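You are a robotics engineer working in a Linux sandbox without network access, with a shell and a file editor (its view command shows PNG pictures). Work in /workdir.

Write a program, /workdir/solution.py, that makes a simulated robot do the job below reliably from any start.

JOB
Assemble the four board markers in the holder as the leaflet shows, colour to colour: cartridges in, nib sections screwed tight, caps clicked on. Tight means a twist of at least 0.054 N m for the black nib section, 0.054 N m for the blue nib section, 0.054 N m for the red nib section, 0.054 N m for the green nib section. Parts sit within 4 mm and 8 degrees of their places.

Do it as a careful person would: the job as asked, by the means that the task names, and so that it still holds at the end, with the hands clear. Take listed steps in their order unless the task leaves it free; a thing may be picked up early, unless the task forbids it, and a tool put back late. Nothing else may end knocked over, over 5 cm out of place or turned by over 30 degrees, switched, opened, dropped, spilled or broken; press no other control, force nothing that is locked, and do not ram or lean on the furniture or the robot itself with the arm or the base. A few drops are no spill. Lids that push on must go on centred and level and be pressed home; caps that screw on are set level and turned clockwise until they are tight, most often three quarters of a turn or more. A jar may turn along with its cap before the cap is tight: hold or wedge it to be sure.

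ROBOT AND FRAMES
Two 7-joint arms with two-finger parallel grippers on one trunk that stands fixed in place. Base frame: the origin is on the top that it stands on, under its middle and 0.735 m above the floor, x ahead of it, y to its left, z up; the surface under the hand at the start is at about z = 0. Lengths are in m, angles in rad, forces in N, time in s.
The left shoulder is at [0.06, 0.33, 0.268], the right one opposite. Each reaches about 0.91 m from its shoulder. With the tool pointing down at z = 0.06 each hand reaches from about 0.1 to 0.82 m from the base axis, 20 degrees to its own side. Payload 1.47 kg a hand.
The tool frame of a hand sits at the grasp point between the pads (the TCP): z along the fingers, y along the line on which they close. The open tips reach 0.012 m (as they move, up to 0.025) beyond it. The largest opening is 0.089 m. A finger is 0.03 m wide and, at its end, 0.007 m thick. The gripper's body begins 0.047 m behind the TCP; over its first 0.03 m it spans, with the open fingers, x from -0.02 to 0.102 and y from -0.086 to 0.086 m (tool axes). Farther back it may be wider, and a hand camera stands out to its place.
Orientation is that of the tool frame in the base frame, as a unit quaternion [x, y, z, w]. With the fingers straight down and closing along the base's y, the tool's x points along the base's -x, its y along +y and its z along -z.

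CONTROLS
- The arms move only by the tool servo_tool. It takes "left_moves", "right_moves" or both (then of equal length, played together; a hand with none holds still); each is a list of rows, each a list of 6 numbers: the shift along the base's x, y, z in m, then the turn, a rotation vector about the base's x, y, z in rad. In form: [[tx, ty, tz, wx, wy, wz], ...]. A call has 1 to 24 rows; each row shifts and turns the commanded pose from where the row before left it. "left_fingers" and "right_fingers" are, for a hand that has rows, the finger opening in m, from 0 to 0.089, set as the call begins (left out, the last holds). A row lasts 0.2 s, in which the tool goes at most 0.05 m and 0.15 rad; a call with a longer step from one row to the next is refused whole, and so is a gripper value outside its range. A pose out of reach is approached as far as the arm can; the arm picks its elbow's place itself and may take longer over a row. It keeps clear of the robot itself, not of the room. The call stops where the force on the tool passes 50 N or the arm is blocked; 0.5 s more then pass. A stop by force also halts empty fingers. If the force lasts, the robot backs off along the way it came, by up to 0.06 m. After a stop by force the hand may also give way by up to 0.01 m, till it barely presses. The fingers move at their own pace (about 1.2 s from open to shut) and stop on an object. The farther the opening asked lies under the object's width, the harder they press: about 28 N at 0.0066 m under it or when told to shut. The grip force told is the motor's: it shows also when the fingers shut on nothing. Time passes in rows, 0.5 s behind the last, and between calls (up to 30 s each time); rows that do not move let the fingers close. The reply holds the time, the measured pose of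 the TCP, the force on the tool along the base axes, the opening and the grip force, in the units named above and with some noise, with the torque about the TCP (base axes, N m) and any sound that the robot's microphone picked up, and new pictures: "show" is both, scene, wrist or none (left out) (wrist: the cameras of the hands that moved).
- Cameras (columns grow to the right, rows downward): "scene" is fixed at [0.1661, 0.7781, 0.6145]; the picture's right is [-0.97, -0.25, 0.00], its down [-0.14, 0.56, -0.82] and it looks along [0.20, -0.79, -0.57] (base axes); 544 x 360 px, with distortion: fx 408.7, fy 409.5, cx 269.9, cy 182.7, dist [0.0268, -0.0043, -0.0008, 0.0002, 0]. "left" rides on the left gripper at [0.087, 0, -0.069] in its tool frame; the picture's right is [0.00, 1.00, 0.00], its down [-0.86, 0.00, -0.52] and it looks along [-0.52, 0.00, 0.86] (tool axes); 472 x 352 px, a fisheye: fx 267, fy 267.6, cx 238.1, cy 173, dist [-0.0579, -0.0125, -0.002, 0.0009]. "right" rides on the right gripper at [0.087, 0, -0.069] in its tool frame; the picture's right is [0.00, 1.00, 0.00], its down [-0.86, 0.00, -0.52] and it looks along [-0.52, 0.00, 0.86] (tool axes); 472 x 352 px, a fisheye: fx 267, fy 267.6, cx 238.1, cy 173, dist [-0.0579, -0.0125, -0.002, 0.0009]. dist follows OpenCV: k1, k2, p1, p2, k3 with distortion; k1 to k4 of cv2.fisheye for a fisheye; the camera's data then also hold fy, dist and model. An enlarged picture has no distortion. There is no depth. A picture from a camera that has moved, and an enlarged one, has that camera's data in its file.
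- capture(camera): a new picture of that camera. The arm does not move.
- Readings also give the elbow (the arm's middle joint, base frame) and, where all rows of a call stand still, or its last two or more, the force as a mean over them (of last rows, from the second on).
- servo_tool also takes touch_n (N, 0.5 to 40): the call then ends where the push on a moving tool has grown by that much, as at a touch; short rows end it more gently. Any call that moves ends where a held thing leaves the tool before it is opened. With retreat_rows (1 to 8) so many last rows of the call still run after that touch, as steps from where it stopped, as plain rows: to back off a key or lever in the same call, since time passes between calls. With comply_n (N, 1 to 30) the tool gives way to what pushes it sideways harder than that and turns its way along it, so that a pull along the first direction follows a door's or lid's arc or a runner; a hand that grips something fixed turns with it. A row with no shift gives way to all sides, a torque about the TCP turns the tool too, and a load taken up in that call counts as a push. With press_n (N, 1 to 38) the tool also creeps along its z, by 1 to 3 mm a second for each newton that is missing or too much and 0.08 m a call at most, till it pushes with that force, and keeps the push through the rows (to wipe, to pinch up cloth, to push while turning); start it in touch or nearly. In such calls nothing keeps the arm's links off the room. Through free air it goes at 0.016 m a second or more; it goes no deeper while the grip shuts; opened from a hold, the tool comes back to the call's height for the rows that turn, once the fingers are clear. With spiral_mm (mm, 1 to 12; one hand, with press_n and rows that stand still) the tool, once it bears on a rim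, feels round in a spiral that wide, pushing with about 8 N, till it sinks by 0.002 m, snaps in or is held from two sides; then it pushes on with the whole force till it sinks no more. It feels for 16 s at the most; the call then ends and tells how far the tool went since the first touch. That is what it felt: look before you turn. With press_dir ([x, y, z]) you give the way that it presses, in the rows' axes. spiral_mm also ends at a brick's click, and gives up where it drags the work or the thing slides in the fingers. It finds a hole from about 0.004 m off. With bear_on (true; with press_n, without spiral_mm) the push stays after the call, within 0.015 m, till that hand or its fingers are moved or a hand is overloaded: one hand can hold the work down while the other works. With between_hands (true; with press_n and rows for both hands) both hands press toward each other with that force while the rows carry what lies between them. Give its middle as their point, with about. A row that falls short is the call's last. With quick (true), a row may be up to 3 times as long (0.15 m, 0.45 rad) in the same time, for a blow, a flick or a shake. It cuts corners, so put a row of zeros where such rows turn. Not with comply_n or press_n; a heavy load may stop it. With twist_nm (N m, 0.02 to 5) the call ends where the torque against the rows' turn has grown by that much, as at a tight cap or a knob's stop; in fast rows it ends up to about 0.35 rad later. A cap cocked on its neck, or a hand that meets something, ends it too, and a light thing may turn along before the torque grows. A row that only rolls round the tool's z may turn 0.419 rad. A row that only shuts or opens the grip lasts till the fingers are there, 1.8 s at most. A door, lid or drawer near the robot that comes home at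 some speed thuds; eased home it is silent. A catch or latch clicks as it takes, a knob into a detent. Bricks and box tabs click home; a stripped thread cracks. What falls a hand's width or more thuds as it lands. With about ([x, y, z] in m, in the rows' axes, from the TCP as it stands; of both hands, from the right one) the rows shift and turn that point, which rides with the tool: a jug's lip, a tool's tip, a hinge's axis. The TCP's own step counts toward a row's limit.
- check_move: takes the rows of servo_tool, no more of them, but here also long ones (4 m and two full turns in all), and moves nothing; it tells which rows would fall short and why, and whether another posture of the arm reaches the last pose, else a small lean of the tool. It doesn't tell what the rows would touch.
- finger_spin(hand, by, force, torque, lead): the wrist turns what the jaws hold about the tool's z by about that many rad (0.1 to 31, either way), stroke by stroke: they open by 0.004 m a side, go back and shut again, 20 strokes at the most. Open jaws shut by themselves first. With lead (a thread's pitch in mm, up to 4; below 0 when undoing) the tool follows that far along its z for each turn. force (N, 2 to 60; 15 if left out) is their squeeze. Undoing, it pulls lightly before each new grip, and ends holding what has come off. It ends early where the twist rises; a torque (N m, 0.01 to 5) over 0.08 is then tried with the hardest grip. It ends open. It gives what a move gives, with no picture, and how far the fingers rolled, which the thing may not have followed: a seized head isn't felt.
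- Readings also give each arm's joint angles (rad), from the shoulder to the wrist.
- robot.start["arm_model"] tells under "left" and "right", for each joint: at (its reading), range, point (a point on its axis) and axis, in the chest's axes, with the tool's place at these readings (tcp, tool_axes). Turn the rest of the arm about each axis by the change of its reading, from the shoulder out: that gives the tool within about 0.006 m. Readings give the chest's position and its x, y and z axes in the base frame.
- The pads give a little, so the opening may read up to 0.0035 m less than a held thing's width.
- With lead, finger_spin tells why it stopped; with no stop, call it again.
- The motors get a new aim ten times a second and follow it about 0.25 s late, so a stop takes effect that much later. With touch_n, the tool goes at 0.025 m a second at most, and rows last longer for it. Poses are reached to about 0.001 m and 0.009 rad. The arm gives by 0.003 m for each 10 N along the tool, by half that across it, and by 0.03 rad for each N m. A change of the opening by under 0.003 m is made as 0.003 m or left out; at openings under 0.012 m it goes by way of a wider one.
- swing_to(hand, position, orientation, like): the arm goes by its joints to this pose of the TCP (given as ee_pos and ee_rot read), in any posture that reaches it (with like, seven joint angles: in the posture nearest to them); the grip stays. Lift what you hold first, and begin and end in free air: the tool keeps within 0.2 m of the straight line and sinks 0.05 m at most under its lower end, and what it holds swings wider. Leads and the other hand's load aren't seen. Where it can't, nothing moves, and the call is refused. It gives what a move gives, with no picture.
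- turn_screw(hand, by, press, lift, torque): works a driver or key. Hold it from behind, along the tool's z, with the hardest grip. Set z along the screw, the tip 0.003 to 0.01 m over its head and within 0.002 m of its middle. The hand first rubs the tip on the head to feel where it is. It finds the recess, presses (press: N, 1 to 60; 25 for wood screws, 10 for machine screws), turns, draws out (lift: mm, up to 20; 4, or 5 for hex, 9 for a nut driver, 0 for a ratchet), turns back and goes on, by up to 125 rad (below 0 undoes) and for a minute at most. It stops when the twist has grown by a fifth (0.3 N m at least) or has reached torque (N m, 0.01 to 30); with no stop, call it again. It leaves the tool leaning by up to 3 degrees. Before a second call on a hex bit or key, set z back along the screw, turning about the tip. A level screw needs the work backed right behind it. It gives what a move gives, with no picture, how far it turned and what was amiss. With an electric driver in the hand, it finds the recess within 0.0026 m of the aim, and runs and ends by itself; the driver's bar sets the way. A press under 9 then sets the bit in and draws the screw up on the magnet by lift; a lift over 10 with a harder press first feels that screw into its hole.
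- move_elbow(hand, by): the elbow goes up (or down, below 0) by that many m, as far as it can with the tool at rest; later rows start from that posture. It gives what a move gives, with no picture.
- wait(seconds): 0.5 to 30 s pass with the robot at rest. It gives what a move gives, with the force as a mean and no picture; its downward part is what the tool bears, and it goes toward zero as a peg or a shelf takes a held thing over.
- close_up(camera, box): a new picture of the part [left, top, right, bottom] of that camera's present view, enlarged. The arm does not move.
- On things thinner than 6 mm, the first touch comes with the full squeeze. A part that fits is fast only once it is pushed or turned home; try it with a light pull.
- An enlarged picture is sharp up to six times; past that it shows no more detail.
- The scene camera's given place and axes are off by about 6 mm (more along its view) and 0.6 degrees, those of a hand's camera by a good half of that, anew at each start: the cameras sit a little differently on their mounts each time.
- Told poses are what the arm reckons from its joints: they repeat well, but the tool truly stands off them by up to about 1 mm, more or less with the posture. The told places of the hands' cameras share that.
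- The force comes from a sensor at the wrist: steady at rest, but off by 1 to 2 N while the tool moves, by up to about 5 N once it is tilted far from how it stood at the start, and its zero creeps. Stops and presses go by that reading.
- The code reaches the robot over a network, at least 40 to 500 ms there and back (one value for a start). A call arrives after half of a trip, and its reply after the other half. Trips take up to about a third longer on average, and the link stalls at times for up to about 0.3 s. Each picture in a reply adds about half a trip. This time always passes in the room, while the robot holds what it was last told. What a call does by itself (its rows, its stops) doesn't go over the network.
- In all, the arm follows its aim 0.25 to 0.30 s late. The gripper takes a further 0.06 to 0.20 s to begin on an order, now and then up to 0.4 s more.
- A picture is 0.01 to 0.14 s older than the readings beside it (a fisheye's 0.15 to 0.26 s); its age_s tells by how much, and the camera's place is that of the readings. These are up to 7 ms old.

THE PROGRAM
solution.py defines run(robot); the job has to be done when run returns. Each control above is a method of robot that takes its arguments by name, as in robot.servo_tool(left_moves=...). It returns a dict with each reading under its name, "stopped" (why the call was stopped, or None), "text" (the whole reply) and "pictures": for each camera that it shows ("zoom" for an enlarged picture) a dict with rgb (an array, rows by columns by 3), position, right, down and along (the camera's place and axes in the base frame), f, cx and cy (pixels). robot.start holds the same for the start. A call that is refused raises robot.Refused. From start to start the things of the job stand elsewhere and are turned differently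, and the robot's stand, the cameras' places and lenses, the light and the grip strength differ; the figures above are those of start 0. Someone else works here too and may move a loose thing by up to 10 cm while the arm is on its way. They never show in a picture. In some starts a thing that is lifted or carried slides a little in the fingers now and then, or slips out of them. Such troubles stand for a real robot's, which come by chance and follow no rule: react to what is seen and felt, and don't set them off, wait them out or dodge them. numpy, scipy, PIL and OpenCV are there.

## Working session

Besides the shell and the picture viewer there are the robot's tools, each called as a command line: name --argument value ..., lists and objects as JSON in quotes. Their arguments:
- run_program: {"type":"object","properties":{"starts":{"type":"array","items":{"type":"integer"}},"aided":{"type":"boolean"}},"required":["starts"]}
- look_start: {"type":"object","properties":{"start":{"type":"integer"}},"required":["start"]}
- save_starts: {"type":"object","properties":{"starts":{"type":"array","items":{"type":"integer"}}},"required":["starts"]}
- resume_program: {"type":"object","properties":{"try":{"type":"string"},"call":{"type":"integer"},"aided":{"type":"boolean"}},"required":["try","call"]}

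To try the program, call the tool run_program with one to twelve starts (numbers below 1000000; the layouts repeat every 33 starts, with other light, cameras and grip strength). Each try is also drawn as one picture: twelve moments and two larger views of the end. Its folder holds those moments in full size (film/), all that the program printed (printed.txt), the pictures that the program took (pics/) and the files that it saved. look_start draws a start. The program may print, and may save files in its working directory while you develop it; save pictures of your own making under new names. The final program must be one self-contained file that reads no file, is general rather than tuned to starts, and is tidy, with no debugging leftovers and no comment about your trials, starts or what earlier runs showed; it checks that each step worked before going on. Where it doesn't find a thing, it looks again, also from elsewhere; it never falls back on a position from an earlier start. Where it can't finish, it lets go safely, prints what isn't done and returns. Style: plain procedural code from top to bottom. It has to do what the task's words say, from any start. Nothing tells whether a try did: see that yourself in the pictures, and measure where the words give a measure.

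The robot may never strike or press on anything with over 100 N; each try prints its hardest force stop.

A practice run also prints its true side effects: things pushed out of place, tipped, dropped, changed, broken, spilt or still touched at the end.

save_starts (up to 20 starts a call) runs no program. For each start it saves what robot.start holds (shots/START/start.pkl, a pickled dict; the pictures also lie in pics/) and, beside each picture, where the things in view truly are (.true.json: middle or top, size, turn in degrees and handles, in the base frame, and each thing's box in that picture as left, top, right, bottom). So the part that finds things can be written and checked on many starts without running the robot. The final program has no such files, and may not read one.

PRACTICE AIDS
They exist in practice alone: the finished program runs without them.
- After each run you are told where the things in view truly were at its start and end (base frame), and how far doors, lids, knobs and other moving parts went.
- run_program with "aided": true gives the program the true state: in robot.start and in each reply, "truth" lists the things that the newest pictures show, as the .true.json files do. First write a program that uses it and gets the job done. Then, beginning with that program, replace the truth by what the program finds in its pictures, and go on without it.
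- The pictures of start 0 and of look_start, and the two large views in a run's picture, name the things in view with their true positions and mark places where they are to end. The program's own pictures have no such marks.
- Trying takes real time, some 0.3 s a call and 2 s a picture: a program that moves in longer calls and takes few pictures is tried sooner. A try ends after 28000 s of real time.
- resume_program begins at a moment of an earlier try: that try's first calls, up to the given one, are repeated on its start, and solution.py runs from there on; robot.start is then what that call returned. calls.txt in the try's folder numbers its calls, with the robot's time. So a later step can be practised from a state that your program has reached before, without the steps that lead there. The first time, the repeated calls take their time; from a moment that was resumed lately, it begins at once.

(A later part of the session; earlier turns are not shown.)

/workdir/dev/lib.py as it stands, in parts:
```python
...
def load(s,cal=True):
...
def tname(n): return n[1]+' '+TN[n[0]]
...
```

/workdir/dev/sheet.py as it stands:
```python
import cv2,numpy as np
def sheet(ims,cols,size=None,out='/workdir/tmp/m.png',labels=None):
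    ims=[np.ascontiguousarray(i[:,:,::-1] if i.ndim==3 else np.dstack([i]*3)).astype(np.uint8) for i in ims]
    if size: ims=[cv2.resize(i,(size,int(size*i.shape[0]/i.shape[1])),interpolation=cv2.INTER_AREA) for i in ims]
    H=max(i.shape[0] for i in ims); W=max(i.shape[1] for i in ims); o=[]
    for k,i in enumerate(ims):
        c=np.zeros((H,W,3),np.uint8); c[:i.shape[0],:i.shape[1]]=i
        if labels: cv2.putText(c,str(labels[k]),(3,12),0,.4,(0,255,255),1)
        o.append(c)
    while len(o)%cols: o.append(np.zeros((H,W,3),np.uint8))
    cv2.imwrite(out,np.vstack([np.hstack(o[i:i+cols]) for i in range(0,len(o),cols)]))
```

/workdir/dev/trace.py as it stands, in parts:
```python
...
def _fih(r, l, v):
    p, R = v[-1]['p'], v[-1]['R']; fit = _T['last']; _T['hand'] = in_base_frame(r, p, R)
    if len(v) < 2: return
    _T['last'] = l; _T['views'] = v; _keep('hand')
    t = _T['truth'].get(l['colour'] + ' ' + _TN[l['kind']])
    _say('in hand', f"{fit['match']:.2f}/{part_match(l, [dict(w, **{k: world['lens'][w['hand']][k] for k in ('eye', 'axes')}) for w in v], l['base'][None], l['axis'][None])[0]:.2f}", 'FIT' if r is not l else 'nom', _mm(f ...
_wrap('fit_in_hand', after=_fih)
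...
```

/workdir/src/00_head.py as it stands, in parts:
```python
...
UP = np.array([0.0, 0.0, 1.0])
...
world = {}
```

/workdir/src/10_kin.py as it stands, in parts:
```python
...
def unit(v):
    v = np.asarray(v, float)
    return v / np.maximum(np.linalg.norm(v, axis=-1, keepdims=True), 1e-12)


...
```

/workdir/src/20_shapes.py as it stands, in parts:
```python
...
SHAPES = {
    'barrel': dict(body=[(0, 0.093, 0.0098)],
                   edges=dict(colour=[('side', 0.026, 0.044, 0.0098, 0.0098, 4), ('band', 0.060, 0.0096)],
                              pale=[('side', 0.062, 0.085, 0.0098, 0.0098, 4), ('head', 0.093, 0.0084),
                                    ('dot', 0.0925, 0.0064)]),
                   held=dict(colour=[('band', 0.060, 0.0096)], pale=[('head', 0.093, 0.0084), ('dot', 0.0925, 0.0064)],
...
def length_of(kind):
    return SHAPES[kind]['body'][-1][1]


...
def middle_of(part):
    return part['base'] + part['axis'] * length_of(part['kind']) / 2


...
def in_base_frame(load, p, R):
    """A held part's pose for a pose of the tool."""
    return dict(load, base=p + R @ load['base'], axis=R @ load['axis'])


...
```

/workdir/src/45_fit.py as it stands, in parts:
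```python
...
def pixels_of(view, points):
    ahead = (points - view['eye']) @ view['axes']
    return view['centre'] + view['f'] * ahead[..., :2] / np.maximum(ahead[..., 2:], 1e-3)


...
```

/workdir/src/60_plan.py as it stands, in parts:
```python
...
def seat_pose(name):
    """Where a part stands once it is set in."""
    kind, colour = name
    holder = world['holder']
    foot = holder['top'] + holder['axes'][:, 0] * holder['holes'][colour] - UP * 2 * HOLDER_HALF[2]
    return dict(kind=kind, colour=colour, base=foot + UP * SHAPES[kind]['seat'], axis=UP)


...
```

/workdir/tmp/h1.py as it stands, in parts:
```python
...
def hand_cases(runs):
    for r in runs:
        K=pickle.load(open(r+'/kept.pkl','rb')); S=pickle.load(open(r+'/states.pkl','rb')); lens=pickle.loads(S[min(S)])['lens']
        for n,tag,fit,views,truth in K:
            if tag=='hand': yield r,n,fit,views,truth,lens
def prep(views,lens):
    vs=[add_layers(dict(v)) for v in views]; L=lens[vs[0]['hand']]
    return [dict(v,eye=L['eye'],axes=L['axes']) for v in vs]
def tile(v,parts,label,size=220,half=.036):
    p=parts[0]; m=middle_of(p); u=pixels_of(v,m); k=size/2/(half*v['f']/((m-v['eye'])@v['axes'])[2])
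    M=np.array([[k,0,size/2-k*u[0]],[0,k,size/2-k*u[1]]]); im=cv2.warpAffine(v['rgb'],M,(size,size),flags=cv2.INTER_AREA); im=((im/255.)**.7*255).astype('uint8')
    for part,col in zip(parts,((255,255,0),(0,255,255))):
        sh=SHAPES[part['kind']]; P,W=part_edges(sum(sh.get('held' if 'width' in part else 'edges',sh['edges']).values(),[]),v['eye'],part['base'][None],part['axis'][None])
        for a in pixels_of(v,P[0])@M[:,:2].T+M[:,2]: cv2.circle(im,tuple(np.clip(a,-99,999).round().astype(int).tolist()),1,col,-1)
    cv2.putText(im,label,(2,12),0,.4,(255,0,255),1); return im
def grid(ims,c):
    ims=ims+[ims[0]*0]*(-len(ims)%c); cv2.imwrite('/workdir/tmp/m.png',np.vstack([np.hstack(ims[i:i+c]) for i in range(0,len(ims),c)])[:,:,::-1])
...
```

```bash
cd /workdir && for r in runs/038_start*; do echo "## $r"; awk '/== nib/{p=1} /== cap/{p=0} p' $r/trace.txt | grep -E "take|in hand|target|lower_in|LOWER|! servo|top " | grep -v "heard: click" | awk '{ if ($2=="top") { if (!seen) print; seen=1 } else { if ($2=="take") seen=0; print } }' | cut -c1-130 | sed -e 's/rolls.*//' -e 's/true-nom(tool)//' -e 's/open+.*//' | tr '\n' '|' | sed 's/|\([0-9]*  *take\)/\n\1/g' | sed 's/  */ /g' | cut -c1-420; echo; done | head -90
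```

```text
## runs/038_start10
540 take left b-75 |562 in hand 0.77/0.73 nom (-0.3 0.0 -0.8) turn 0.041 (-0.3 0.5 -0.4) tilt1|562 target 0.49 err(-1.1 0.0 1.3) tilt0 (-0.9 0.1 0.0)|564 lower_in (-0.8 -0.2 -0.9)|581 top 0.87 (0.4 0.1 0.2) [ 0.005 -0.006] err(0.5 -0.2 0.8) tilt0 
690 take left b-60 |719 in hand 0.71/0.49 nom (-1.1 -0.4 -0.5) turn 0.011 (-0.3 -0.0 -1.3) tilt3|719 target 0.38 err(-0.4 -0.3 1.3) tilt0 (-0.5 -0.2 0.0)|721 lower_in (0.9 0.4 -1.2)|737 top 0.90 (-0.3 -0.7 0.6) [ 0.003 -0.012] err(0.1 -0.4 1.2) tilt0 
853 take left b-75 |883 in hand 0.59/0.47 nom (-0.5 -0.6 0.0) turn 0.034 (0.2 1.2 1.4) tilt0|883 target 0.45 err(1.1 -1.4 1.5) tilt0 (1.4 -1.6 0.0)|886 ! servo went [-0.0012, -0.0008, -0.0002]|886 lower_in (-1.5 -0.8 6.1)|901 top 0.47 (0.6 0.5 0.1) [ 0.068 -0.083] err(-10.2 -4.1 -2.4) tilt38 |926 ! servo the held thing left the tool; the commanded pose is now the measured one |938 ! servo stopped in row 3 (left hand)
1101 take left b-105 
1156 take left b-60 |1186 in hand 0.60/0.51 nom (-0.9 0.2 -0.3) turn 0.053 (-0.3 -0.2 -0.7) tilt1|1186 target 0.41 err(0.7 -0.2 0.8) tilt0 (-0.4 0.0 0.0)|1188 lower_in (-0.3 -0.8 -0.6)|1201 top 0.91 (-0.2 -0.4 0.4) [ 0.006 -0.007] err(-0.4 -0.2 0.9) tilt0 
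1322 take right b-60 
1364 take left b-60 |1393 in hand 0.47/0.30 nom (-1.1 -0.8 -0.5) turn 0.071 (-0.7 0.6 0.7) tilt1|1393 target 0.47 err(1.2 -1.2 0.7) tilt0 (1.2 -1.6 0.0)|1398 ! servo went [-0.0007, 0.0004, -0.0003]|1398 lower_in (-0.5 0.8 5.9)|1416 top 0.07 (-1.7 3.2 0.7) [ 0.004 -0.01 ] err(-27.4 -90.9 112.2) tilt99 
1501 take left b-105 
1559 take left b-60 |1586 in hand 0.44/0.37 nom (-0.6 0.3 -0.5) turn 0.070 (0.1 0.9 0.8) tilt0|1586 target 0.46 err(1.7 -1.5 0.5) tilt0 (0.8 -1.1 0.0)|1590 lower_in (-0.7 0.1 -0.2)|1608 top 0.83 (-0.7 -0.4 -0.2) [ 0.004 -0.006] err(-0.1 -0.4 0.4) tilt0 |

## runs/038_start12
429 take left b-135 
482 take left b-60 |509 in hand 0.61/0.46 nom (-1.1 -0.4 -0.1) turn 0.034 (-0.4 0.1 -1.1) tilt1|509 target 0.51 err(0.3 0.1 0.9) tilt0 (0.7 0.5 0.0)|512 lower_in (0.3 -0.8 -0.0)|530 top 0.92 (0.5 0.5 0.4) [ 0.002 -0.001] err(0.1 0.2 -0.3) tilt0 
650 take left b-60 |682 in hand 0.64/0.53 nom (-0.9 -0.5 -0.2) turn 0.021 (0.6 0.4 -0.7) tilt2|682 target 0.51 err(-0.9 0.4 0.8) tilt0 (-0.7 0.2 0.0)|686 lower_in (0.8 0.0 0.4)|703 top 0.92 (-0.1 0.6 0.6) [-0. -0.002] err(0.7 0.5 -0.1) tilt0 
824 take left b-45 |852 in hand 0.62/0.51 nom (0.2 -0.3 -0.3) turn 0.081 (-0.2 -0.2 0.2) tilt0|852 target 0.41 err(-0.7 -0.9 0.3) tilt0 (-0.5 -1.5 0.0)|854 lower_in (0.1 0.4 0.5)|869 top 0.93 (0.3 -0.6 0.7) [0.003 0.003] err(0.3 0.6 -0.0) tilt0 
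987 take left b-75 |1019 in hand 0.54/0.36 nom (-0.9 0.3 -1.3) turn 0.088 (-0.4 -0.2 0.3) tilt0|1019 target 0.46 err(-0.4 -0.5 1.3) tilt0 (0.3 -0.8 0.0)|1021 lower_in (-0.1 -0.1 0.4)|1038 top 0.87 (0.3 -0.4 0.6) [ 0.001 -0.004] err(0.5 -0.1 -0.1) tilt0 |

## runs/038_start13

## runs/038_start14

## runs/038_start2
601 take left b-75 |628 in hand 0.74/0.70 nom (-0.2 0.1 0.2) turn -0.003 (1.1 0.6 0.1) tilt1|628 target 0.44 err(-1.3 -0.7 1.8) tilt0 (0.1 -1.0 0.0)|630 lower_in (0.1 -0.5 -0.4)|646 ! servo right hand out of reach, approached as far as the arm can: row 6 (row 6: the arm would meet the other arm; short |647 ! servo right hand out of reach, approached as far as the arm can: row 1 (row 1: the arm would meet the other ar
800 take left b-75 
831 take left b-75 |859 in hand 0.77/0.74 nom (0.2 0.3 -0.3) turn 0.006 (0.7 0.3 0.1) tilt1|859 target 0.56 err(-1.3 -0.1 1.6) tilt0 (0.1 -1.4 0.0)|861 lower_in (0.1 -0.2 -0.4)|876 top 0.91 (0.9 0.5 -0.3) [-0.004 -0.004] err(0.4 0.7 0.9) tilt0 
985 take left b-60 |1013 in hand 0.66/0.52 nom (-1.0 -0.0 -0.5) turn 0.104 (-0.6 0.1 0.9) tilt4|1013 target 0.38 err(0.3 -0.2 -0.1) tilt0 (0.7 -1.1 0.0)|1016 lower_in (-0.9 -0.6 -0.8)|1031 top 0.88 (1.8 -0.0 -0.5) [-0.004 -0.004] err(0.2 0.1 0.8) tilt0 
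1138 take left b-60 |1165 in hand 0.49/0.37 nom (-0.9 -0.3 -1.0) turn 0.071 (1.1 -0.5 0.0) tilt1|1165 target 0.33 err(-0.4 -0.2 0.7) tilt0 None|1192 in hand 0.48/0.37 nom (-1.1 0.3 -0.9) turn 0.068 (0.2 -0.4 -0.3) tilt0|1192 target 0.33 err(0.5 -0.6 1.1) tilt0 (-0.0 -0.3 0.0)|1194 lower_in (-0.5 -0.0 -0.8)|1209 top 0.77 (0.4 0.5 -0.9) [ 0.006 -0.012] err(-0.2 0.5 0.4) tilt0 |

## runs/038_start20
426 take left b-105 
477 take left b-60 |506 in hand 0.80/0.73 nom (-0.7 -0.1 -0.3) turn 0.040 (-0.9 -0.4 -0.1) tilt1|506 target 0.49 err(-0.4 0.1 1.1) tilt0 (-1.0 -0.1 0.0)|508 lower_in (-0.3 0.4 -0.5)|523 top 0.90 (-0.5 0.3 -0.2) [ 0.002 -0.002] err(-0.1 0.7 -0.1) tilt0 
631 take left b-75 |658 in hand 0.61/0.54 nom (-0.7 0.5 -0.1) turn 0.037 (1.1 -0.4 -0.3) tilt0|658 target 0.47 err(0.2 0.3 1.9) tilt0 (0.7 0.1 0.0)|662 lower_in (0.4 0.1 0.8)|679 top 0.88 (0.5 0.3 0.3) [ 0.001 -0.002] err(-0.1 0.7 0.4) tilt0 
798 take left b-135 
839 take left b-75 |865 in hand 0.63/0.48 nom (-0.2 0.2 -0.8) turn 0.099 (0.4 -0.3 -0.1) tilt3|865 target 0.48 err(0.8 0.8 1.6) tilt0 (0.6 0.1 0.0)|867 lower_in (0.2 0.3 1.3)|884 top 0.93 (-0.4 -0.6 0.3) [0.001 0.002] err(-0.0 0.9 0.4) tilt0 
1003 take left b-75 |1031 in hand 0.56/0.44 nom (-0.5 -0.1 -1.1) turn 0.065 (0.1 0.2 -0.6) tilt0|1031 target 0.51 err(-0.0 0.6 2.0) tilt0 (0.7 0.3 0.0)|1034 lower_in (-0.1 -0.1 0.4)|1049 top 0.90 (0.4 0.3 0.3) [-0.003 -0.003] err(0.6 0.6 0.4) tilt0 |

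## runs/038_start21
407 take left b90 |433 in hand 0.78/0.69 nom (0.4 0.2 -0.0) turn 0.008 (0.2 -0.6 -0.0) tilt1|435 target holder 0.35 (-0.2 -2.6 0.0)|438 ! servo went [0.0012, -0.0006, -0.0002]|438 lower_in (1.5 -1.2 5.8)|454 top 0.48 (-1.2 -3.7 1.4) [ 0.059 -0.044] err(0.8 5.9 -1.1) tilt26 |510 ! servo the held thing left the tool; the commanded pose is now the measured one 
641 take left b-90 
686 take left b-75 |715 in hand 0.80/0.76 nom (0.0 0.1 -0.8) turn 0.047 (-0.1 0.6 0.7) tilt1|715 target 0.50 err(-0.3 0.3 1.8) tilt0 (-0.1 -0.5 0.0)|717 lower_in (0.1 -0.6 -0.3)|734 top 0.89 (-0.6 0.2 -0.6) [ 0.001 -0.004] err(-0.6 0.8 -0.1) tilt0 
840 take left b-135 
886 take left b-75 |913 in hand 0.66/0.52 nom (0.1 -0.1 -0.5) turn 0.073 (1.0 -0.8 0.7) tilt3|913 target 0.49 err(-0.4 0.9 1.8) tilt0 (0.5 0.1 0.0)|915 lower_in (0.7 0.1 1.9)|932 top 0.91 (-0.2 -0.3 -0.5) [ 0.001 -0.005] err(-0.0 1.3 0.1) tilt0 
1037 take left b-30 |1065 in hand 0.60/0.51 nom (-0.0 -0.7 0.6) turn 0.047 (0.8 -1.3 -0.5) tilt0|1065 target 0.47 err(-0.5 1.1 0.9) tilt0 (1.0 -0.2 0.0)|1067 lower_in (0.3 0.1 -0.6)|1083 top 0.92 (-0.1 -0.5 -0.1) [ 0.008 -0.003] err(-0.5 1.1 0.4) tilt0 
1194 take left b-75 |1223 in hand 0.58/0.44 nom (-0.6 -0.4 -0.9) turn 0.072 (0.6 -0.8 -0.1) tilt0|1223 target 0.45 err(-0.7 1.1 1.5) tilt0 (0.7 -0.5 0.0)|1225 lower_in (0.1 -0.0 -0.2)|1240 top 0.87 (0.5 -0.7 -0.4) [ 0.008 -0.005] err(-0.8 0.8 0.1) tilt0 |

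## runs/038_start22
416 take left b-75 |443 in hand 0.76/0.71 nom (-0.1 0.1 -0.3) turn 0.018 (0.0 -0.0 0.3) tilt1|443 target 0.40 err(0.0 -0.2 1.4) tilt0 (-0.0 -0.3 0.0)|445 lower_in (0.2 -0.0 -0.5)|462 top 0.89 (-0.6 0.1 0.0) [ 0.004 -0.003] err(-0.4 0.1 0.5) tilt0 
571 take left b-75 
623 take left b-60 |651 in hand 0.69/0.64 nom (-0.3 -0.2 -0.5) turn 0.017 (0.6 0.4 -0.9) tilt0|651 target 0.49 err(-0.2 -0.2 0.9) tilt0 (-0.3 -0.4 0.0)|653 lower_in (-0.2 0.3 -0.1)|668 top 0.92 (0.5 0.3 0.2) [ 0. -0.001] err(-0.4 0.3 0.7) tilt0 
774 take left b-135 
829 take left b-75 |860 in hand 0.65/0.58 nom (-0.6 0.0 -0.3) turn 0.043 (0.6 -0.2 -0.1) tilt1|860 target 0.49 err(-0.4 0.2 1.6) tilt0 (0.5 0.2 0.0)|864 lower_in (-0.5 -0.4 -0.5)|882 top 0.92 (-0.6 0.2 -0.0) [ 0.003 -0.006] err(-0.4 0.2 0.4) tilt0 
988 take left b-60 |1015 in hand 0.46/0.38 nom (-0.5 -0.6 -0.4) turn 0.050 (0.8 0.1 0.3) tilt1|1015 target 0.48 err(-0.2 -0.5 1.4) tilt0 (0.5 0.2 0.0)|1019 lower_in (-0.8 -0.8 -0.0)|1038 top 0.84 (0.9 0.2 0.1) [-0.005 -0.005] err(-0.1 0.2 0.6) tilt0 |

## runs/038_start23
415 take left b-45 |444 in hand 0.64/0.59 nom (0.5 -0.0 -0.1) turn 0.045 (-0.1 -0.5 -0.8) tilt0|444 target 0.42 err(-0.9 -0.6 0.1) tilt0 (-0.3 -0.9 0.0)|447 lower_in (-0.1 0.2 -0.0)|461 top 0.86 (-0.7 -0.3 0.1) [-0. -0.002] err(-0.3 0.0 0.2) tilt0 |

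## runs/038_start24
415 take left b-90 
464 take left b-60 |493 in hand 0.66/0.61 nom (-0.3 0.2 0.0) turn 0.005 (-0.3 0.3 -0.2) tilt2|493 target 0.56 err(-0.4 0.2 1.4) tilt0 (-0.0 -0.8 0.0)|497 lower_in (0.1 0.1 1.9)|512 top 0.91 (-0.2 -0.3 0.4) [ 0.004 -0.001] err(0.6 -0.3 0.4) tilt0 
624 take left b-120 
679 take left b-45 |705 in hand 0.71/0.58 nom (-0.6 0.0 -0.0) turn 0.058 (-0.3 -0.1 -0.1) tilt0|705 target 0.42 err(-0.3 0.7 0.7) tilt0 (0.1 0.8 0.0)|708 lower_in (0.7 -0.9 0.0)|723 top 0.90 (0.9 -0.2 1.0) [ 0.002 -0.007] err(-0.2 0.6 1.0) tilt0 
845 take left b-45 |877 in hand 0.60/0.52 nom (0.1 -0.2 -0.7) turn 0.055 (-0.1 -0.1 -0.3) tilt0|877 target 0.44 err(0.4 0.9 -0.2) tilt0 (0.8 0.6 0.0)|879 lower_in (0.1 -1.2 0.0)|892 top 0.92 (0.0 0.1 0.6) [ 0.007 -0.004] err(0.3 -0.1 0.6) tilt0 
1017 take left b-45 |1044 in hand 0.43/0.32 nom (-0.5 0.2 -0.6) turn 0.063 (-0.0 0.0 -0.1) tilt0|1044 target 0.42 err(0.2 -0.1 0.2) tilt0 (0.8 0.0 0.0)|1046 lower_in (0.6 -0.2 -0.1)|1064 top 0.85 (1.1 -0.3 0.1) [ 0. -0.004] err(0.4 0.5 0.2) tilt0 |

## runs/038_start26
441 take left b-75 |469 in hand 0.76/0.62 nom (-1.2 -0.1 -0.0) turn 0.039 (-0.3 -0.3 0.1) tilt1|469 target 0.42 err(-0.4 -0.1 1.9) tilt0 (-0.6 0.2 0.0)|473 lower_in (-0.1 -0.3 -0.2)|489 top 0.88 (0.2 -0.8 0.6) [ 0.001 -0.001] err(0.4 0.0 0.3) tilt0 
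613 take left b-60 |644 in hand 0.67/0.55 nom (-0.5 0.2 -0.7) turn 0.095 (0.1 -0.1 0.5) tilt2|644 target 0.49 err(0.0 -0.0 1.1) tilt0 (0.7 -0.1 0.0)|646 lower_in (0.4 0.1 0.3)|665 top 0.89 (-0.4 -0.8 0.8) [-0.001 -0.001] err(-0.1 0.2 0.5) tilt0 
787 take left b-75 |816 in hand 0.59/0.37 nom (-1.7 0.0 -0.3) turn 0.096 (-0.2 0.6 0.5) tilt0|816 target 0.35 err(-0.1 -0.1 1.5) tilt0 (0.5 -0.8 0.0)|818 lower_in (0.5 -0.1 -0.0)|833 top 0.87 (0.3 -1.1 0.5) [ 0.006 -0.004] err(-0.0 0.0 0.2) tilt0 
950 take right b-135 |974 ! servo right hand out of reach, approached as far as the arm can: row 2 (row 2: the arm would meet the other arm; short 
1009 take left b-45 |1035 in hand 0.37/0.19 nom (-1.1 -1.2 -0.9) turn 0.069 (-0.1 -0.7 -0.5) tilt1|1035 target 0.34 err(-0.4 -0.2 0.8) tilt0 (0.9 -0.6 0.0)|1037 lower_in (0.1 -0.8 -0.4)|1055 top 0.76 (-0.4 -0.3 0.4) [ 0.009 -0.008] err(-0.5 0.1 0.2) tilt0 |

## runs/038_start6
552 take left b-135 
601 take left b-60 |629 in hand 0.41/0.14 FIT (7.0 0.3 3.3) turn 0.054 (-6.9 0.6 6.9) tilt20|629 target 0.48 err(2.4 0.6 1.2) tilt0 (0.5 0.4 0.0)|633 lower_in (-0.3 0.6 1.0)|648 top 0.06 (0.3 3.0 0.5) [-0.014 -0.027] err(-65.3 -20.1 111.8) tilt98 
693 take left b-105 
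739 take left b-75 |765 in hand 0.64/0.32 nom (0.8 0.1 -1.3) turn 0.094 (0.3 -0.0 0.3) tilt7|765 target 0.47 err(1.9 0.3 1.8) tilt0 (0.5 0.3 0.0)|769 lower_in (-0.0 -0.2 3.4)|785 top 0.86 (-0.7 -0.1 0.5) [-0.001 -0.001] err(0.9 -0.3 0.8) tilt0 
903 take left b-60 |932 in hand 0.80/0.66 nom (-0.9 0.4 -0.6) turn 0.034 (0.0 0.7 -0.0) tilt0|932 target 0.41 err(-0.8 0.4 1.0) tilt0 (-0.4 -0.3 0.0)|934 lower_in (0.6 -0.3 -0.4)|947 top 0.92 (-0.7 0.3 0.5) [-0.004 -0.004] err(-0.1 0.7 0.7) tilt0 
1070 take right b-105 
1111 take left b-105 
1189 take right b-90 
1227 take right b-105 
1283 take left b-60 |1312 in hand 0.61/0.43 nom (-1.0 0.4 -1.1) turn 0.094 (-1.4 -0.1 0.3) tilt3|1312 target 0.38 err(0.5 0.7 1.0) tilt0 (-0.5 0.0 0.0)|1314 lower_in (-0.8 -0.8 -0.6)|1329 top 0.90 (0.5 0.5 0.4) [ 0.005 -0.011] err(0.4 0.4 0.6) tilt0 
1455 take left b-75 |1479 in hand 0.39/0.26 nom (-1.6 -0.2 -0.6) turn 0.051 (-0.6 0.1 -0.1) tilt1|1479 target 0.38 err(-0.8 -0.7 1.2) tilt0 (0.4 -0.5 0.0)|1481 lower_in (-0.3 -0.2 -0.4)|1496 top 0.78 (1.2 -0.6 0.6) [ 0.001 -0.006] err(0.0 0.0 0.8) tilt0 |
```

```bash
cd /workdir && export OMP_NUM_THREADS=1 OPENBLAS_NUM_THREADS=1 && cat > tmp/a1.py <<'E'
exec(open('/workdir/dev/lib.py').read())
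rows=[]
for r in sorted(glob.glob('runs/038_start*')+glob.glob('runs/035_start*')):
    K=pickle.load(open(r+'/kept.pkl','rb')); S=pickle.load(open(r+'/states.pkl','rb'))
    for i,(n,tag,fit,views,truth) in enumerate(K):
        if tag=='hand' and fit['kind'] in('nib','cap') and i+1<len(K) and K[i+1][1]=='target':
            W=pickle.loads(S[max(k for k in S if k<=n)]); world.update(W)
            tg=K[i+1][2]; v=views[-1]; name=(fit['kind'],fit['colour'])
            if 'width' in tg or tg.get('kind') is None: continue
            below=('nib' if name[0]=='cap' else 'barrel',name[1])
            t,b=truth.get(tname(name)),truth.get(tname(below))
            if not(t and b): continue
            held=in_base_frame(fit,v['p'],v['R'])
            if t['tilt']>5: continue
            seat=seat_pose(name)['base']
            top=tg['base']+tg['axis']*length_of(tg['kind'])
            al=unit((seat-v['eye'])*[1,1,0]); sd=np.cross(UP,al); M=np.array([sd,al,UP])
            he=M@(np.array(t['centre'])-middle_of(held))*1e3
            ne=M@(seat-np.array(b['centre']))*1e3
            te=M@(top-seat)*1e3
            dz=(tg['base']-world['parts'][below]['base'])[2]*1e3
            rows.append((r[5:],n,name[0],np.degrees(np.arctan2(fit['axis'][0],-fit['axis'][2])),*he[:2],*ne[:2],*te[:2],dz,tg['match']))
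pickle.dump(rows,open('tmp/a1.pkl','wb'))
for kind in('nib','cap'):
    A=np.array([x[3:] for x in rows if x[2]==kind and x[3]<0]); print(kind,len(A))
    he,ne,te=A[:,1:3],A[:,3:5],A[:,5:7]
    print(' held err',he.mean(0),he.std(0),' seat err',ne.mean(0),ne.std(0),' target shift',te.mean(0),te.std(0),'dz',A[:,7].mean(),A[:,7].std())
    for k in (0,.25,.5,.75,1):
        e=he+ne+k*te; print('  k',k,'mean',e.mean(0),'std',e.std(0),'max',np.abs(e).max(0))
for x in rows:
    if x[2]=='nib' and ('start10' in x[0] or np.hypot(x[4]+x[6]+x[8],x[5]+x[7]+x[9])>1.6): print(x[0],x[1],np.round(x[3:],1))
E
python3 tmp/a1.py
```

```text
Traceback (most recent call last):
  File "/workdir/tmp/a1.py", line 5, in <module>
    for i,(n,tag,fit,views,truth) in enumerate(K):
                                     ~~~~~~~~~^^^
TypeError: 'NoneType' object is not iterable
```

```bash
cd /workdir && export OMP_NUM_THREADS=1 OPENBLAS_NUM_THREADS=1 && sed -i "s/in enumerate(K):/in enumerate(K or []):/" tmp/a1.py && python3 tmp/a1.py
```

```text
nib 81
 held err [ 0.0263 -0.0416] [0.4353 0.5435]  seat err [ 0.0708 -0.0338] [0.728  0.5261]  target shift [-0.1128  0.4281] [0.6859 0.3026] dz 1.3051121489861537 0.7193367852280536
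  k 0 mean [ 0.0971 -0.0754] std [0.6967 0.7066] max [1.7087 1.6749]
  k 0.25 mean [0.0689 0.0316] std [0.5923 0.6905] max [1.4699 1.6047]
  k 0.5 mean [0.0407 0.1386] std [0.5245 0.6825] max [1.434  1.6627]
  k 0.75 mean [0.0125 0.2456] std [0.5081 0.6828] max [1.3981 1.7206]
  k 1 mean [-0.0157  0.3527] std [0.5477 0.6914] max [1.3622 1.7786]
cap 49
 held err [ 0.0416 -0.7496] [0.3607 0.58  ]  seat err [-0.4235 -0.0157] [1.202  0.9975]  target shift [0.3758 0.0825] [0.9819 0.261 ] dz -0.24060414180047673 0.6912862811956625
  k 0 mean [-0.3819 -0.7653] std [1.1382 1.183 ] max [3.0768 3.2169]
  k 0.25 mean [-0.2879 -0.7447] std [0.9207 1.154 ] max [2.5954 3.1027]
  k 0.5 mean [-0.194  -0.7241] std [0.7214 1.128 ] max [2.1141 3.0582]
  k 0.75 mean [-0.1001 -0.7035] std [0.5601 1.1052] max [1.6327 3.0859]
  k 1 mean [-0.0061 -0.6829] std [0.477  1.0859] max [1.1514 3.1136]
035_start16 802 [60.   0.3  0.5  0.7 -0.3  4.5  2.1  0.5  0.2]
035_start16 835 [56.3  0.5  0.6  0.7 -0.3 -0.3  2.9  0.5  0.2]
035_start16 874 [56.3  0.3  0.8  1.2 -2.2 -1.5 -0.3 -0.1  0.2]
035_start16 976 [60.   0.2  0.9  0.2 -2.5 -3.   4.   0.7  0.3]
035_start16 1089 [55.  -0.5  1.5 -0.5  0.4 -2.  -0.2 -0.1  0.3]
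035_start19 754 [-75.    0.5   0.3   0.7   1.2  -0.7   0.2   0.9   0.4]
035_start19 936 [-75.   -0.1   0.3   1.8   0.1  -1.1   1.3   1.6   0.3]
035_start3 754 [60.  -0.4  0.6  1.8  0.  -0.2  3.3  0.6  0.2]
035_start7 465 [75.   0.4 -0.4 -0.5  0.7  0.1 -3.6 -1.1  0.5]
038_start10 562 [-75.    0.5  -0.3   0.    0.1  -0.8   0.4   1.3   0.5]
038_start10 719 [-60.   -0.   -0.9   0.5  -0.   -0.1   0.5   1.2   0.4]
038_start10 883 [-75.    1.2   1.3   0.4  -0.2  -2.1   0.4   1.4   0.5]
038_start10 1186 [-60.   -0.2  -0.4  -0.4   0.2   0.2  -0.7   0.7   0.4]
038_start10 1393 [-60.    0.6   1.    0.1   0.2  -2.    0.2   0.6   0.5]
038_start10 1586 [-60.    0.9   0.6   0.1   0.2  -1.5   0.6   0.4   0.5]
```

```bash
cd /workdir && grep -E "^(88[0-9]|139[0-9]|56[0-6]|71[6-9]|72[0-2]) " runs/038_start10/log.txt | cut -c1-260 | sed -e 's/ q\[[^]]*\]//' -e 's/servo_tool left//' 
```

```text
560 877.0  23x(-0.2 0.0 -114.9)[0. 0. 0.] {'touch_n': 3} -> (310.3 207.8 154.2) F[-2.1, -0.9, -0.4] T0.2 w0.0192  
561 878.2 wait right {'seconds': 0.6} -> (297.5 -329.6 445.2) F[-0.1, 0.4, 1.2] T0.0 w0.0396  
563 879.4  1x(-1.4 0.0 -6.1)[-0. -0.  0.] {} -> (308.7 207.9 148.6) F[-2.0, -0.5, -0.3] T0.22 w0.0192  
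564 882.9  17x(0.0 0.0 -33.3)[0. 0. 0.] {'touch_n': 2} -> (308.1 207.7 123.3) F[-2.3, -0.7, 0.9] T0.2 w0.0192 stopped in row 14 (left hand): the force on the tool changed by as much as was asked; the 
565 884.1  1x(0.0 0.0 0.0)[0. 0. 0.] {'left_fingers': 0.0356} -> (308.1 207.7 123.3) F[-2.5, -0.7, -0.3] T0.26 w0.0356  
566 886.4  8x(-0.3 0.2 146.2)[0. 0. 0.] {} -> (308.4 207.9 270.5) F[-2.1, -1.0, -0.5] T0.19 w0.0356  
717 1110.5  19x(0.2 -0.1 -91.9)[-0.  0. -0.] {'touch_n': 3} -> (325.9 150.2 150.6) F[-0.9, -0.4, -0.7] T0.02 w0.0192  
718 1111.8 wait right {'seconds': 0.6} -> (297.5 -329.6 445.2) F[0.3, 0.6, 0.6] T0.0 w0.0396  
720 1113.0  1x(-0.4 -0.1 -6.6)[ 0.  0. -0.] {} -> (325.2 150.1 144.1) F[-1.1, -0.5, -0.6] T0.02 w0.0192  
721 1116.6  17x(0.0 0.0 -33.0)[0. 0. 0.] {'touch_n': 2} -> (326.5 150.5 119.0) F[-0.7, 0.1, -0.1] T0.08 w0.0192 stopped in row 15 (left hand): the force on the tool changed by as much as was asked; the
722 1117.9  1x(0.0 0.0 0.0)[0. 0. 0.] {'left_fingers': 0.0296} -> (325.4 150.1 119.2) F[-1.3, -0.3, -0.8] T0.05 w0.0296  
881 1361.8  23x(-0.3 0.1 -114.0)[-0. -0. -0.] {'touch_n': 3} -> (297.9 80.1 154.5) F[-3.4, -0.7, -4.1] T-0.14 w0.0192  
882 1363.0 wait right {'seconds': 0.6} -> (297.5 -329.6 445.2) F[0.3, 0.3, 0.7] T0.0 w0.0396  
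884 1364.2  1x(1.5 -1.7 -4.9)[0. 0. 0.] {} -> (299.8 78.0 149.4) F[-3.4, -0.6, -4.2] T-0.16 w0.0192  
885 1367.1  17x(0.0 0.0 -32.7)[0. 0. 0.] {'touch_n': 2} -> (299.4 78.8 132.1) F[-3.6, -0.7, -2.4] T-0.15 w0.0192 stopped in row 12 (left hand): the force on the tool changed by as much as was asked;
886 1384.3  4x(0.0 0.0 0.0)[0. 0. 0.] {'press_n': 4, 'spiral_mm': 4, 'press_dir': [0, 0, -1]} -> (298.1 77.4 131.8) F[-3.5, -0.4, -0.5] T-0.19 w0.0192  ['the left tool went since the first touch: [-
887 1385.6  1x(0.0 0.0 0.0)[0. 0. 0.] {'left_fingers': 0.0356} -> (298.4 77.6 130.8) F[-3.1, -0.5, -3.7] T-0.16 w0.0356  
888 1387.6  7x(0.3 -0.4 138.2)[0. 0. 0.] {} -> (298.2 77.0 268.1) F[-3.2, -0.7, -4.1] T-0.13 w0.0356  
889 1389.2  1x(0.0 0.0 0.0)[0. 0. 0.] {'left_fingers': 0.028} -> (298.3 77.0 268.0) F[-3.2, -0.7, -3.9] T-0.14 w0.0276  
1391 2170.9  20x(-0.0 -0.4 -96.4)[0. 0. 0.] {'touch_n': 3} -> (304.2 28.7 145.9) F[-3.9, -0.5, -1.5] T-0.17 w0.0196  
1392 2172.1 wait right {'seconds': 0.6} -> (296.6 -329.5 445.0) F[0.5, 0.2, 1.3] T-0.01 w0.0256  
1394 2173.3  1x(0.8 -1.4 -6.2)[ 0. -0.  0.] {} -> (304.2 27.7 139.4) F[-3.9, -0.5, -1.8] T-0.16 w0.0196  
1395 2174.1  1x(0.8 -0.3 0.1)[ 0. -0.  0.] {} -> (305.6 26.9 139.1) F[-3.7, -0.3, -1.8] T-0.17 w0.0196  
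1396 2174.9  1x(-0.6 0.5 0.4)[ 0. -0. -0.] {} -> (305.6 27.9 140.4) F[-3.6, -0.3, -1.8] T-0.17 w0.0196  
1397 2177.8  17x(0.0 0.0 -33.9)[0. 0. 0.] {'touch_n': 2} -> (305.6 28.1 121.7) F[-4.0, -0.5, -1.0] T-0.18 w0.0196 stopped in row 11 (left hand): the force on the tool changed by as much as was asked; 
1398 2195.1  4x(0.0 0.0 0.0)[0. 0. 0.] {'press_n': 4, 'spiral_mm': 4, 'press_dir': [0, 0, -1]} -> (304.6 28.0 121.3) F[-3.9, -0.2, 1.7] T-0.21 w0.0196  ['the left tool went since the first touch: [-0.
1399 2196.3  1x(0.0 0.0 0.0)[0. 0. 0.] {'left_fingers': 0.0356} -> (304.5 29.1 120.1) F[-3.9, -0.3, -1.7] T-0.19 w0.036  
```

```bash
cd /workdir && cat > tmp/a2.py <<'E'
import re,glob,numpy as np
np.set_printoptions(precision=2,suppress=True)
out=[]
for f in glob.glob('runs/038_start*/log.txt'):
    last={}
    for l in open(f):
        w=l.split(); h=w[3]; p=np.array(re.search(r'-> \(([^)]*)\)',l)[1].split(),float)
        m=re.search(r' (\d+)x\(([^)]*)\)',l)
        if m and h in last and 'press_n' not in l:
            c=np.array(m[2].split(),float); out.append((np.linalg.norm(c),'touch' in l,'stopped' in l,*(p-last[h]-c),abs(c[2])>.9*np.linalg.norm(c)))
        last[h]=p
A=np.array(out)
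for lo,hi in((0,.3),(.3,1),(1,2),(2,5),(5,15),(15,40),(40,200)):
    for t in(0,1):
        k=(A[:,0]>=lo)&(A[:,0]<hi)&(A[:,1]==t)&(A[:,2]==0)
        if k.sum()>5: print(lo,hi,t,k.sum(),np.percentile(np.hypot(A[k,3],A[k,4]),[50,90,99]),np.percentile(abs(A[k,5]),[50,90,99]))
E
python3 tmp/a2.py
```

```text
0 0.3 0 1551 [0.14 0.71 1.24] [0.1 0.5 1.3]
0.3 1 0 1741 [0.51 0.91 1.21] [0.3 0.7 1.1]
1 2 0 718 [0.5  0.95 1.33] [0.3  0.8  1.28]
2 5 0 200 [0.5  0.99 1.32] [0.3  0.71 1.2 ]
2 5 1 69 [0.32 0.74 1.23] [0.4  0.82 1.23]
5 15 0 46 [0.48 0.95 1.26] [0.2  0.5  1.51]
5 15 1 67 [0.5  0.92 1.4 ] [0.2 0.5 0.9]
15 40 0 392 [0.5  0.82 1.22] [0.3 0.7 1.3]
15 40 1 566 [0.5  0.91 1.4 ] [0.3  0.8  1.14]
40 200 0 393 [0.51 1.02 1.41] [0.3 0.8 1.3]
40 200 1 453 [0.41 1.06 2.45] [0.5 1.1 1.9]
```

```bash
cd /workdir && export OMP_NUM_THREADS=1 OPENBLAS_NUM_THREADS=1 && sed -i 's/for n,tag,fit,views,truth in K:/for n,tag,fit,views,truth in K or []:/' tmp/h1.py && cat > tmp/h2.py <<'E'
__name__='x'
exec(open('/workdir/tmp/h1.py').read())
C=[]
for r,n,fit,views,truth,lens in hand_cases(sorted(glob.glob('runs/038_start*')+glob.glob('runs/035_start*'))):
    t=truth.get(tname((fit['kind'],fit['colour'])))
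    if not t: continue
    v=views[-1]; d=(np.array(t['centre'])-middle_of(in_base_frame(fit,v['p'],v['R'])))@v['R']*1e3
    C.append(dict(run=r[5:],n=n,load=fit,views=views,lens=lens,d=d,tilt=t['tilt'],b=np.degrees(np.arctan2(fit['axis'][0],-fit['axis'][2]))))
    if np.hypot(d[0],d[2])>2.2 or t['tilt']>4: print(r[5:],n,fit['kind'],fit['colour'],round(C[-1]['b']),d.round(1),t['tilt'])
pickle.dump(C,open('/tmp/hand.pkl','wb')); print(len(C))
import collections; print(sorted(collections.Counter((c['load']['kind'],round(c['b']/15)*15) for c in C).items()))
ims=[]
for run,n in [('038_start6',629),('038_start6',765),('038_start26',1035),('038_start10',883),('038_start22',443),('038_start24',705),('038_start26',1199),('038_start21',433)]:
    c=[c for c in C if c['run']==run and c['n']==n][0]
    ims.append(tile(prep(c['views'],c['lens'])[0],[c['load']],f"{run[4:]} {n} b{c['b']:.0f}",330,.032))
grid(ims,4)
E
python3 tmp/h2.py
```

```text
035_start0 1321 cap red -90 [ 1.3  0.2 -2.2] 1
035_start15 1393 cap red 54 [-0.8 -0.3  0.1] 5
035_start16 835 nib red 56 [-4.2 -0.5  3.6] 3
035_start16 874 nib red 56 [-4.2 -0.3  3.7] 1
035_start16 1011 nib red 56 [-5.1  0.   4. ] 3
035_start16 1050 nib red 56 [ 3.7 -0.  -1.3] 2
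035_start17 1381 cap red 66 [ 2.  -0.1 -0.2] 7
035_start3 776 nib red 56 [-1.9  0.2  1.3] 6
035_start9 697 nib blue 75 [-2.2  0.4  1.1] 3
035_start9 721 nib blue 75 [-2.5  0.4  1. ] 3
038_start10 1737 cap black -90 [-0.8 -0.4 -2.1] 2Traceback (most recent call last):
  File "/workdir/tmp/h2.py", line 4, in <module>
    for r,n,fit,views,truth,lens in hand_cases(sorted(glob.glob('runs/038_start*')+glob.glob('runs/035_start*'))):
                                    ~~~~~~~~~~^^^^^^^^^^^^^^^^^^^^^^^^^^^^^^^^^^^^^^^^^^^^^^^^^^^^^^^^^^^^^^^^^^^
  File "<string>", line 4, in hand_cases
TypeError: 'NoneType' object is not iterable
```

View /workdir/tmp/m.png

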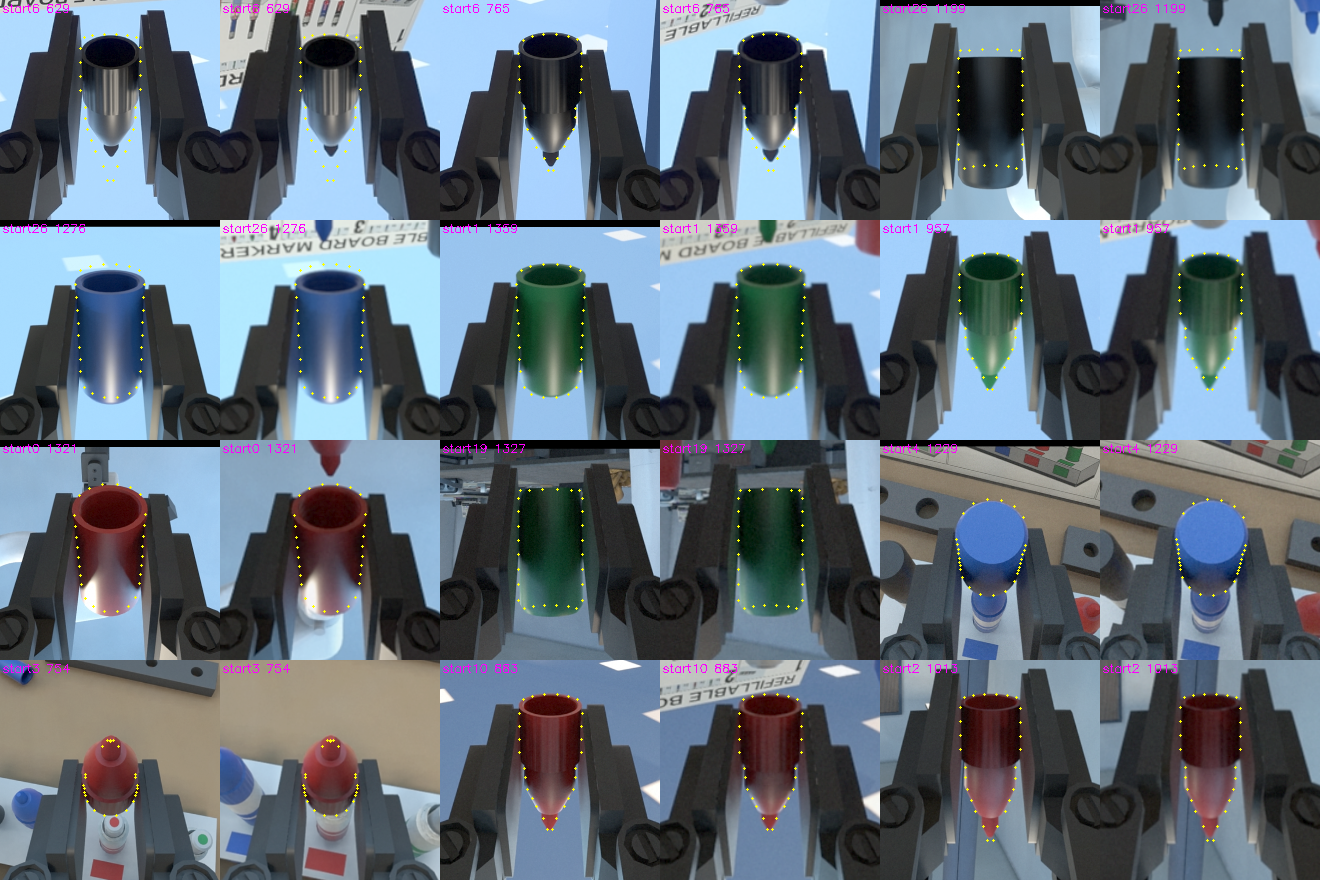

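```bash
cd /workdir && export OMP_NUM_THREADS=1 OPENBLAS_NUM_THREADS=1 && grep -n "in K" tmp/h1.py; python3 - <<'E'
s=open('/workdir/tmp/h1.py').read()
s=s.replace("K=pickle.load(open(r+'/kept.pkl','rb')); S=pickle.load(open(r+'/states.pkl','rb')); lens","K=pickle.load(open(r+'/kept.pkl','rb')); S=pickle.load(open(r+'/states.pkl','rb'))\n        if not S: continue\n        lens")
open('/workdir/tmp/h1.py','w').write(s)
E
python3 tmp/h2.py | tail -32
```

```text
5:        for n,tag,fit,views,truth in K or []:
035_start0 1321 cap red -90 [ 1.3  0.2 -2.2] 1
035_start15 1393 cap red 54 [-0.8 -0.3  0.1] 5
035_start16 835 nib red 56 [-4.2 -0.5  3.6] 3
035_start16 874 nib red 56 [-4.2 -0.3  3.7] 1
035_start16 1011 nib red 56 [-5.1  0.   4. ] 3
035_start16 1050 nib red 56 [ 3.7 -0.  -1.3] 2
035_start17 1381 cap red 66 [ 2.  -0.1 -0.2] 7
035_start3 776 nib red 56 [-1.9  0.2  1.3] 6
035_start9 697 nib blue 75 [-2.2  0.4  1.1] 3
035_start9 721 nib blue 75 [-2.5  0.4  1. ] 3
038_start10 1737 cap black -90 [-0.8 -0.4 -2.1] 2
038_start14 515 cartridge green -75 [21.2 -0.1  6.3] 180
038_start26 274 barrel red 0 [-0.5 -0.  -5.1] 0
038_start26 1199 cap black -45 [-0.5 -0.6 -3.2] 1
038_start6 326 barrel black 0 [ 0.7  0.6 -2.6] 0
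038_start6 629 nib black -60 [-6.9  0.6  6.9] 20
038_start6 765 nib black -75 [ 0.3 -0.   0.3] 7
344
[(('barrel', -15), 7), (('barrel', 0), 85), (('cap', -90), 14), (('cap', -75), 17), (('cap', -60), 10), (('cap', -45), 6), (('cap', -30), 2), (('cap', 60), 8), (('cap', 75), 1), (('cartridge', -75), 2), (('cartridge', -15), 4), (('cartridge', 0), 87), (('nib', -75), 39), (('nib', -60), 26), (('nib', -45), 15), (('nib', -30), 3), (('nib', 60), 10), (('nib', 75), 7), (('nib', 90), 1)]
```

View /workdir/tmp/m.png

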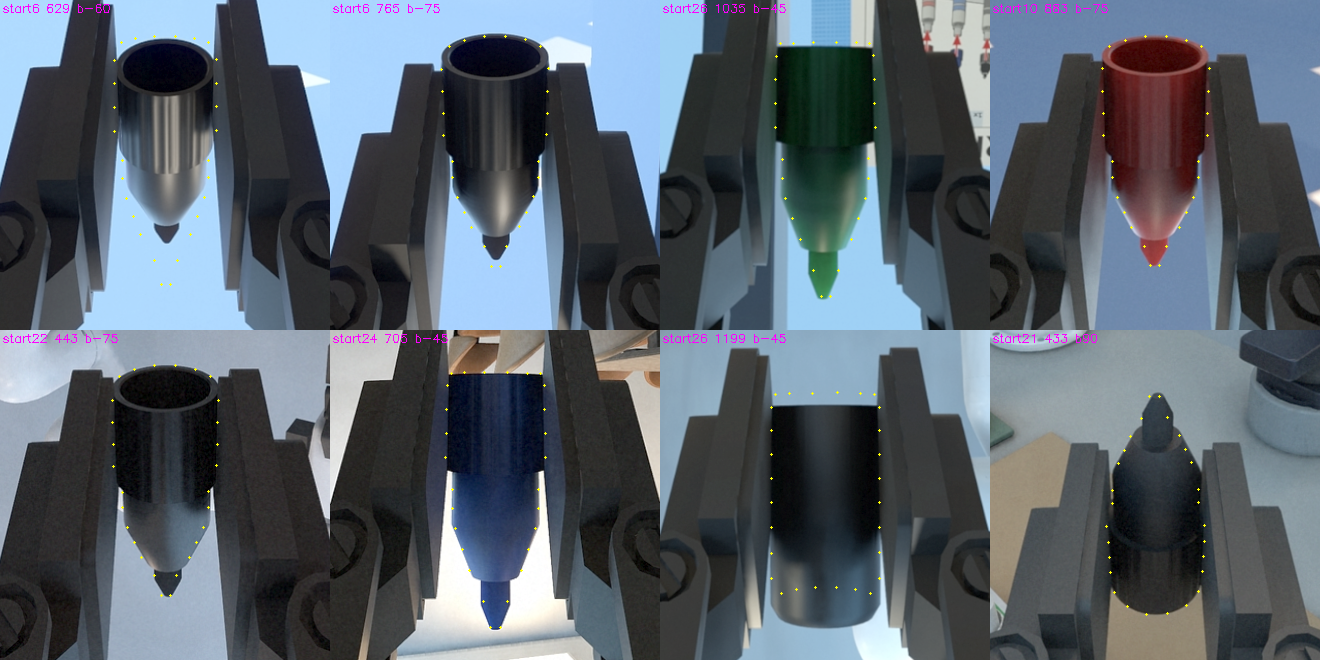

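```bash
cd /workdir && export OMP_NUM_THREADS=1 OPENBLAS_NUM_THREADS=1 && cat > tmp/h3.py <<'E'
__name__='x'
exec(open('/workdir/tmp/h1.py').read())
C=pickle.load(open('/tmp/hand.pkl','rb'))
ims=[]
for c in C:
    l=c['load']
    if l['kind']=='nib' and abs(c['b']+45)<3 and len(ims)<6 and c['tilt']<2:
        v=prep(c['views'],c['lens'])[0]
        s,r=np.meshgrid(np.arange(-4,52,.1),np.arange(-11,11,.1),indexing='ij')
        P=l['base']+s[...,None]*1e-3*l['axis']+r[...,None]*1e-3*np.array([0,1.,0])
        u=pixels_of(v,P).astype('float32'); im=cv2.remap(v['rgb'],u,None,cv2.INTER_CUBIC); im=((im/255.)**.6*255).astype('uint8')
        for k in range(0,51,5): cv2.line(im,(0,40+k*10),(12,40+k*10),(255,255,0),1); cv2.putText(im,str(k),(13,44+k*10),0,.35,(255,255,0),1)
        for w,a,b,r0,r1,n in [e for e in SHAPES['nib']['edges']['colour'] if e[0]=='side']:
            cv2.line(im,(int(110+r0*1e4),int(40+a*1e4)),(int(110+r1*1e4),int(40+b*1e4)),(255,0,255),1)
        ims.append(im)
grid(ims,6)
E
python3 tmp/h3.py
```

```text
(no output)
```

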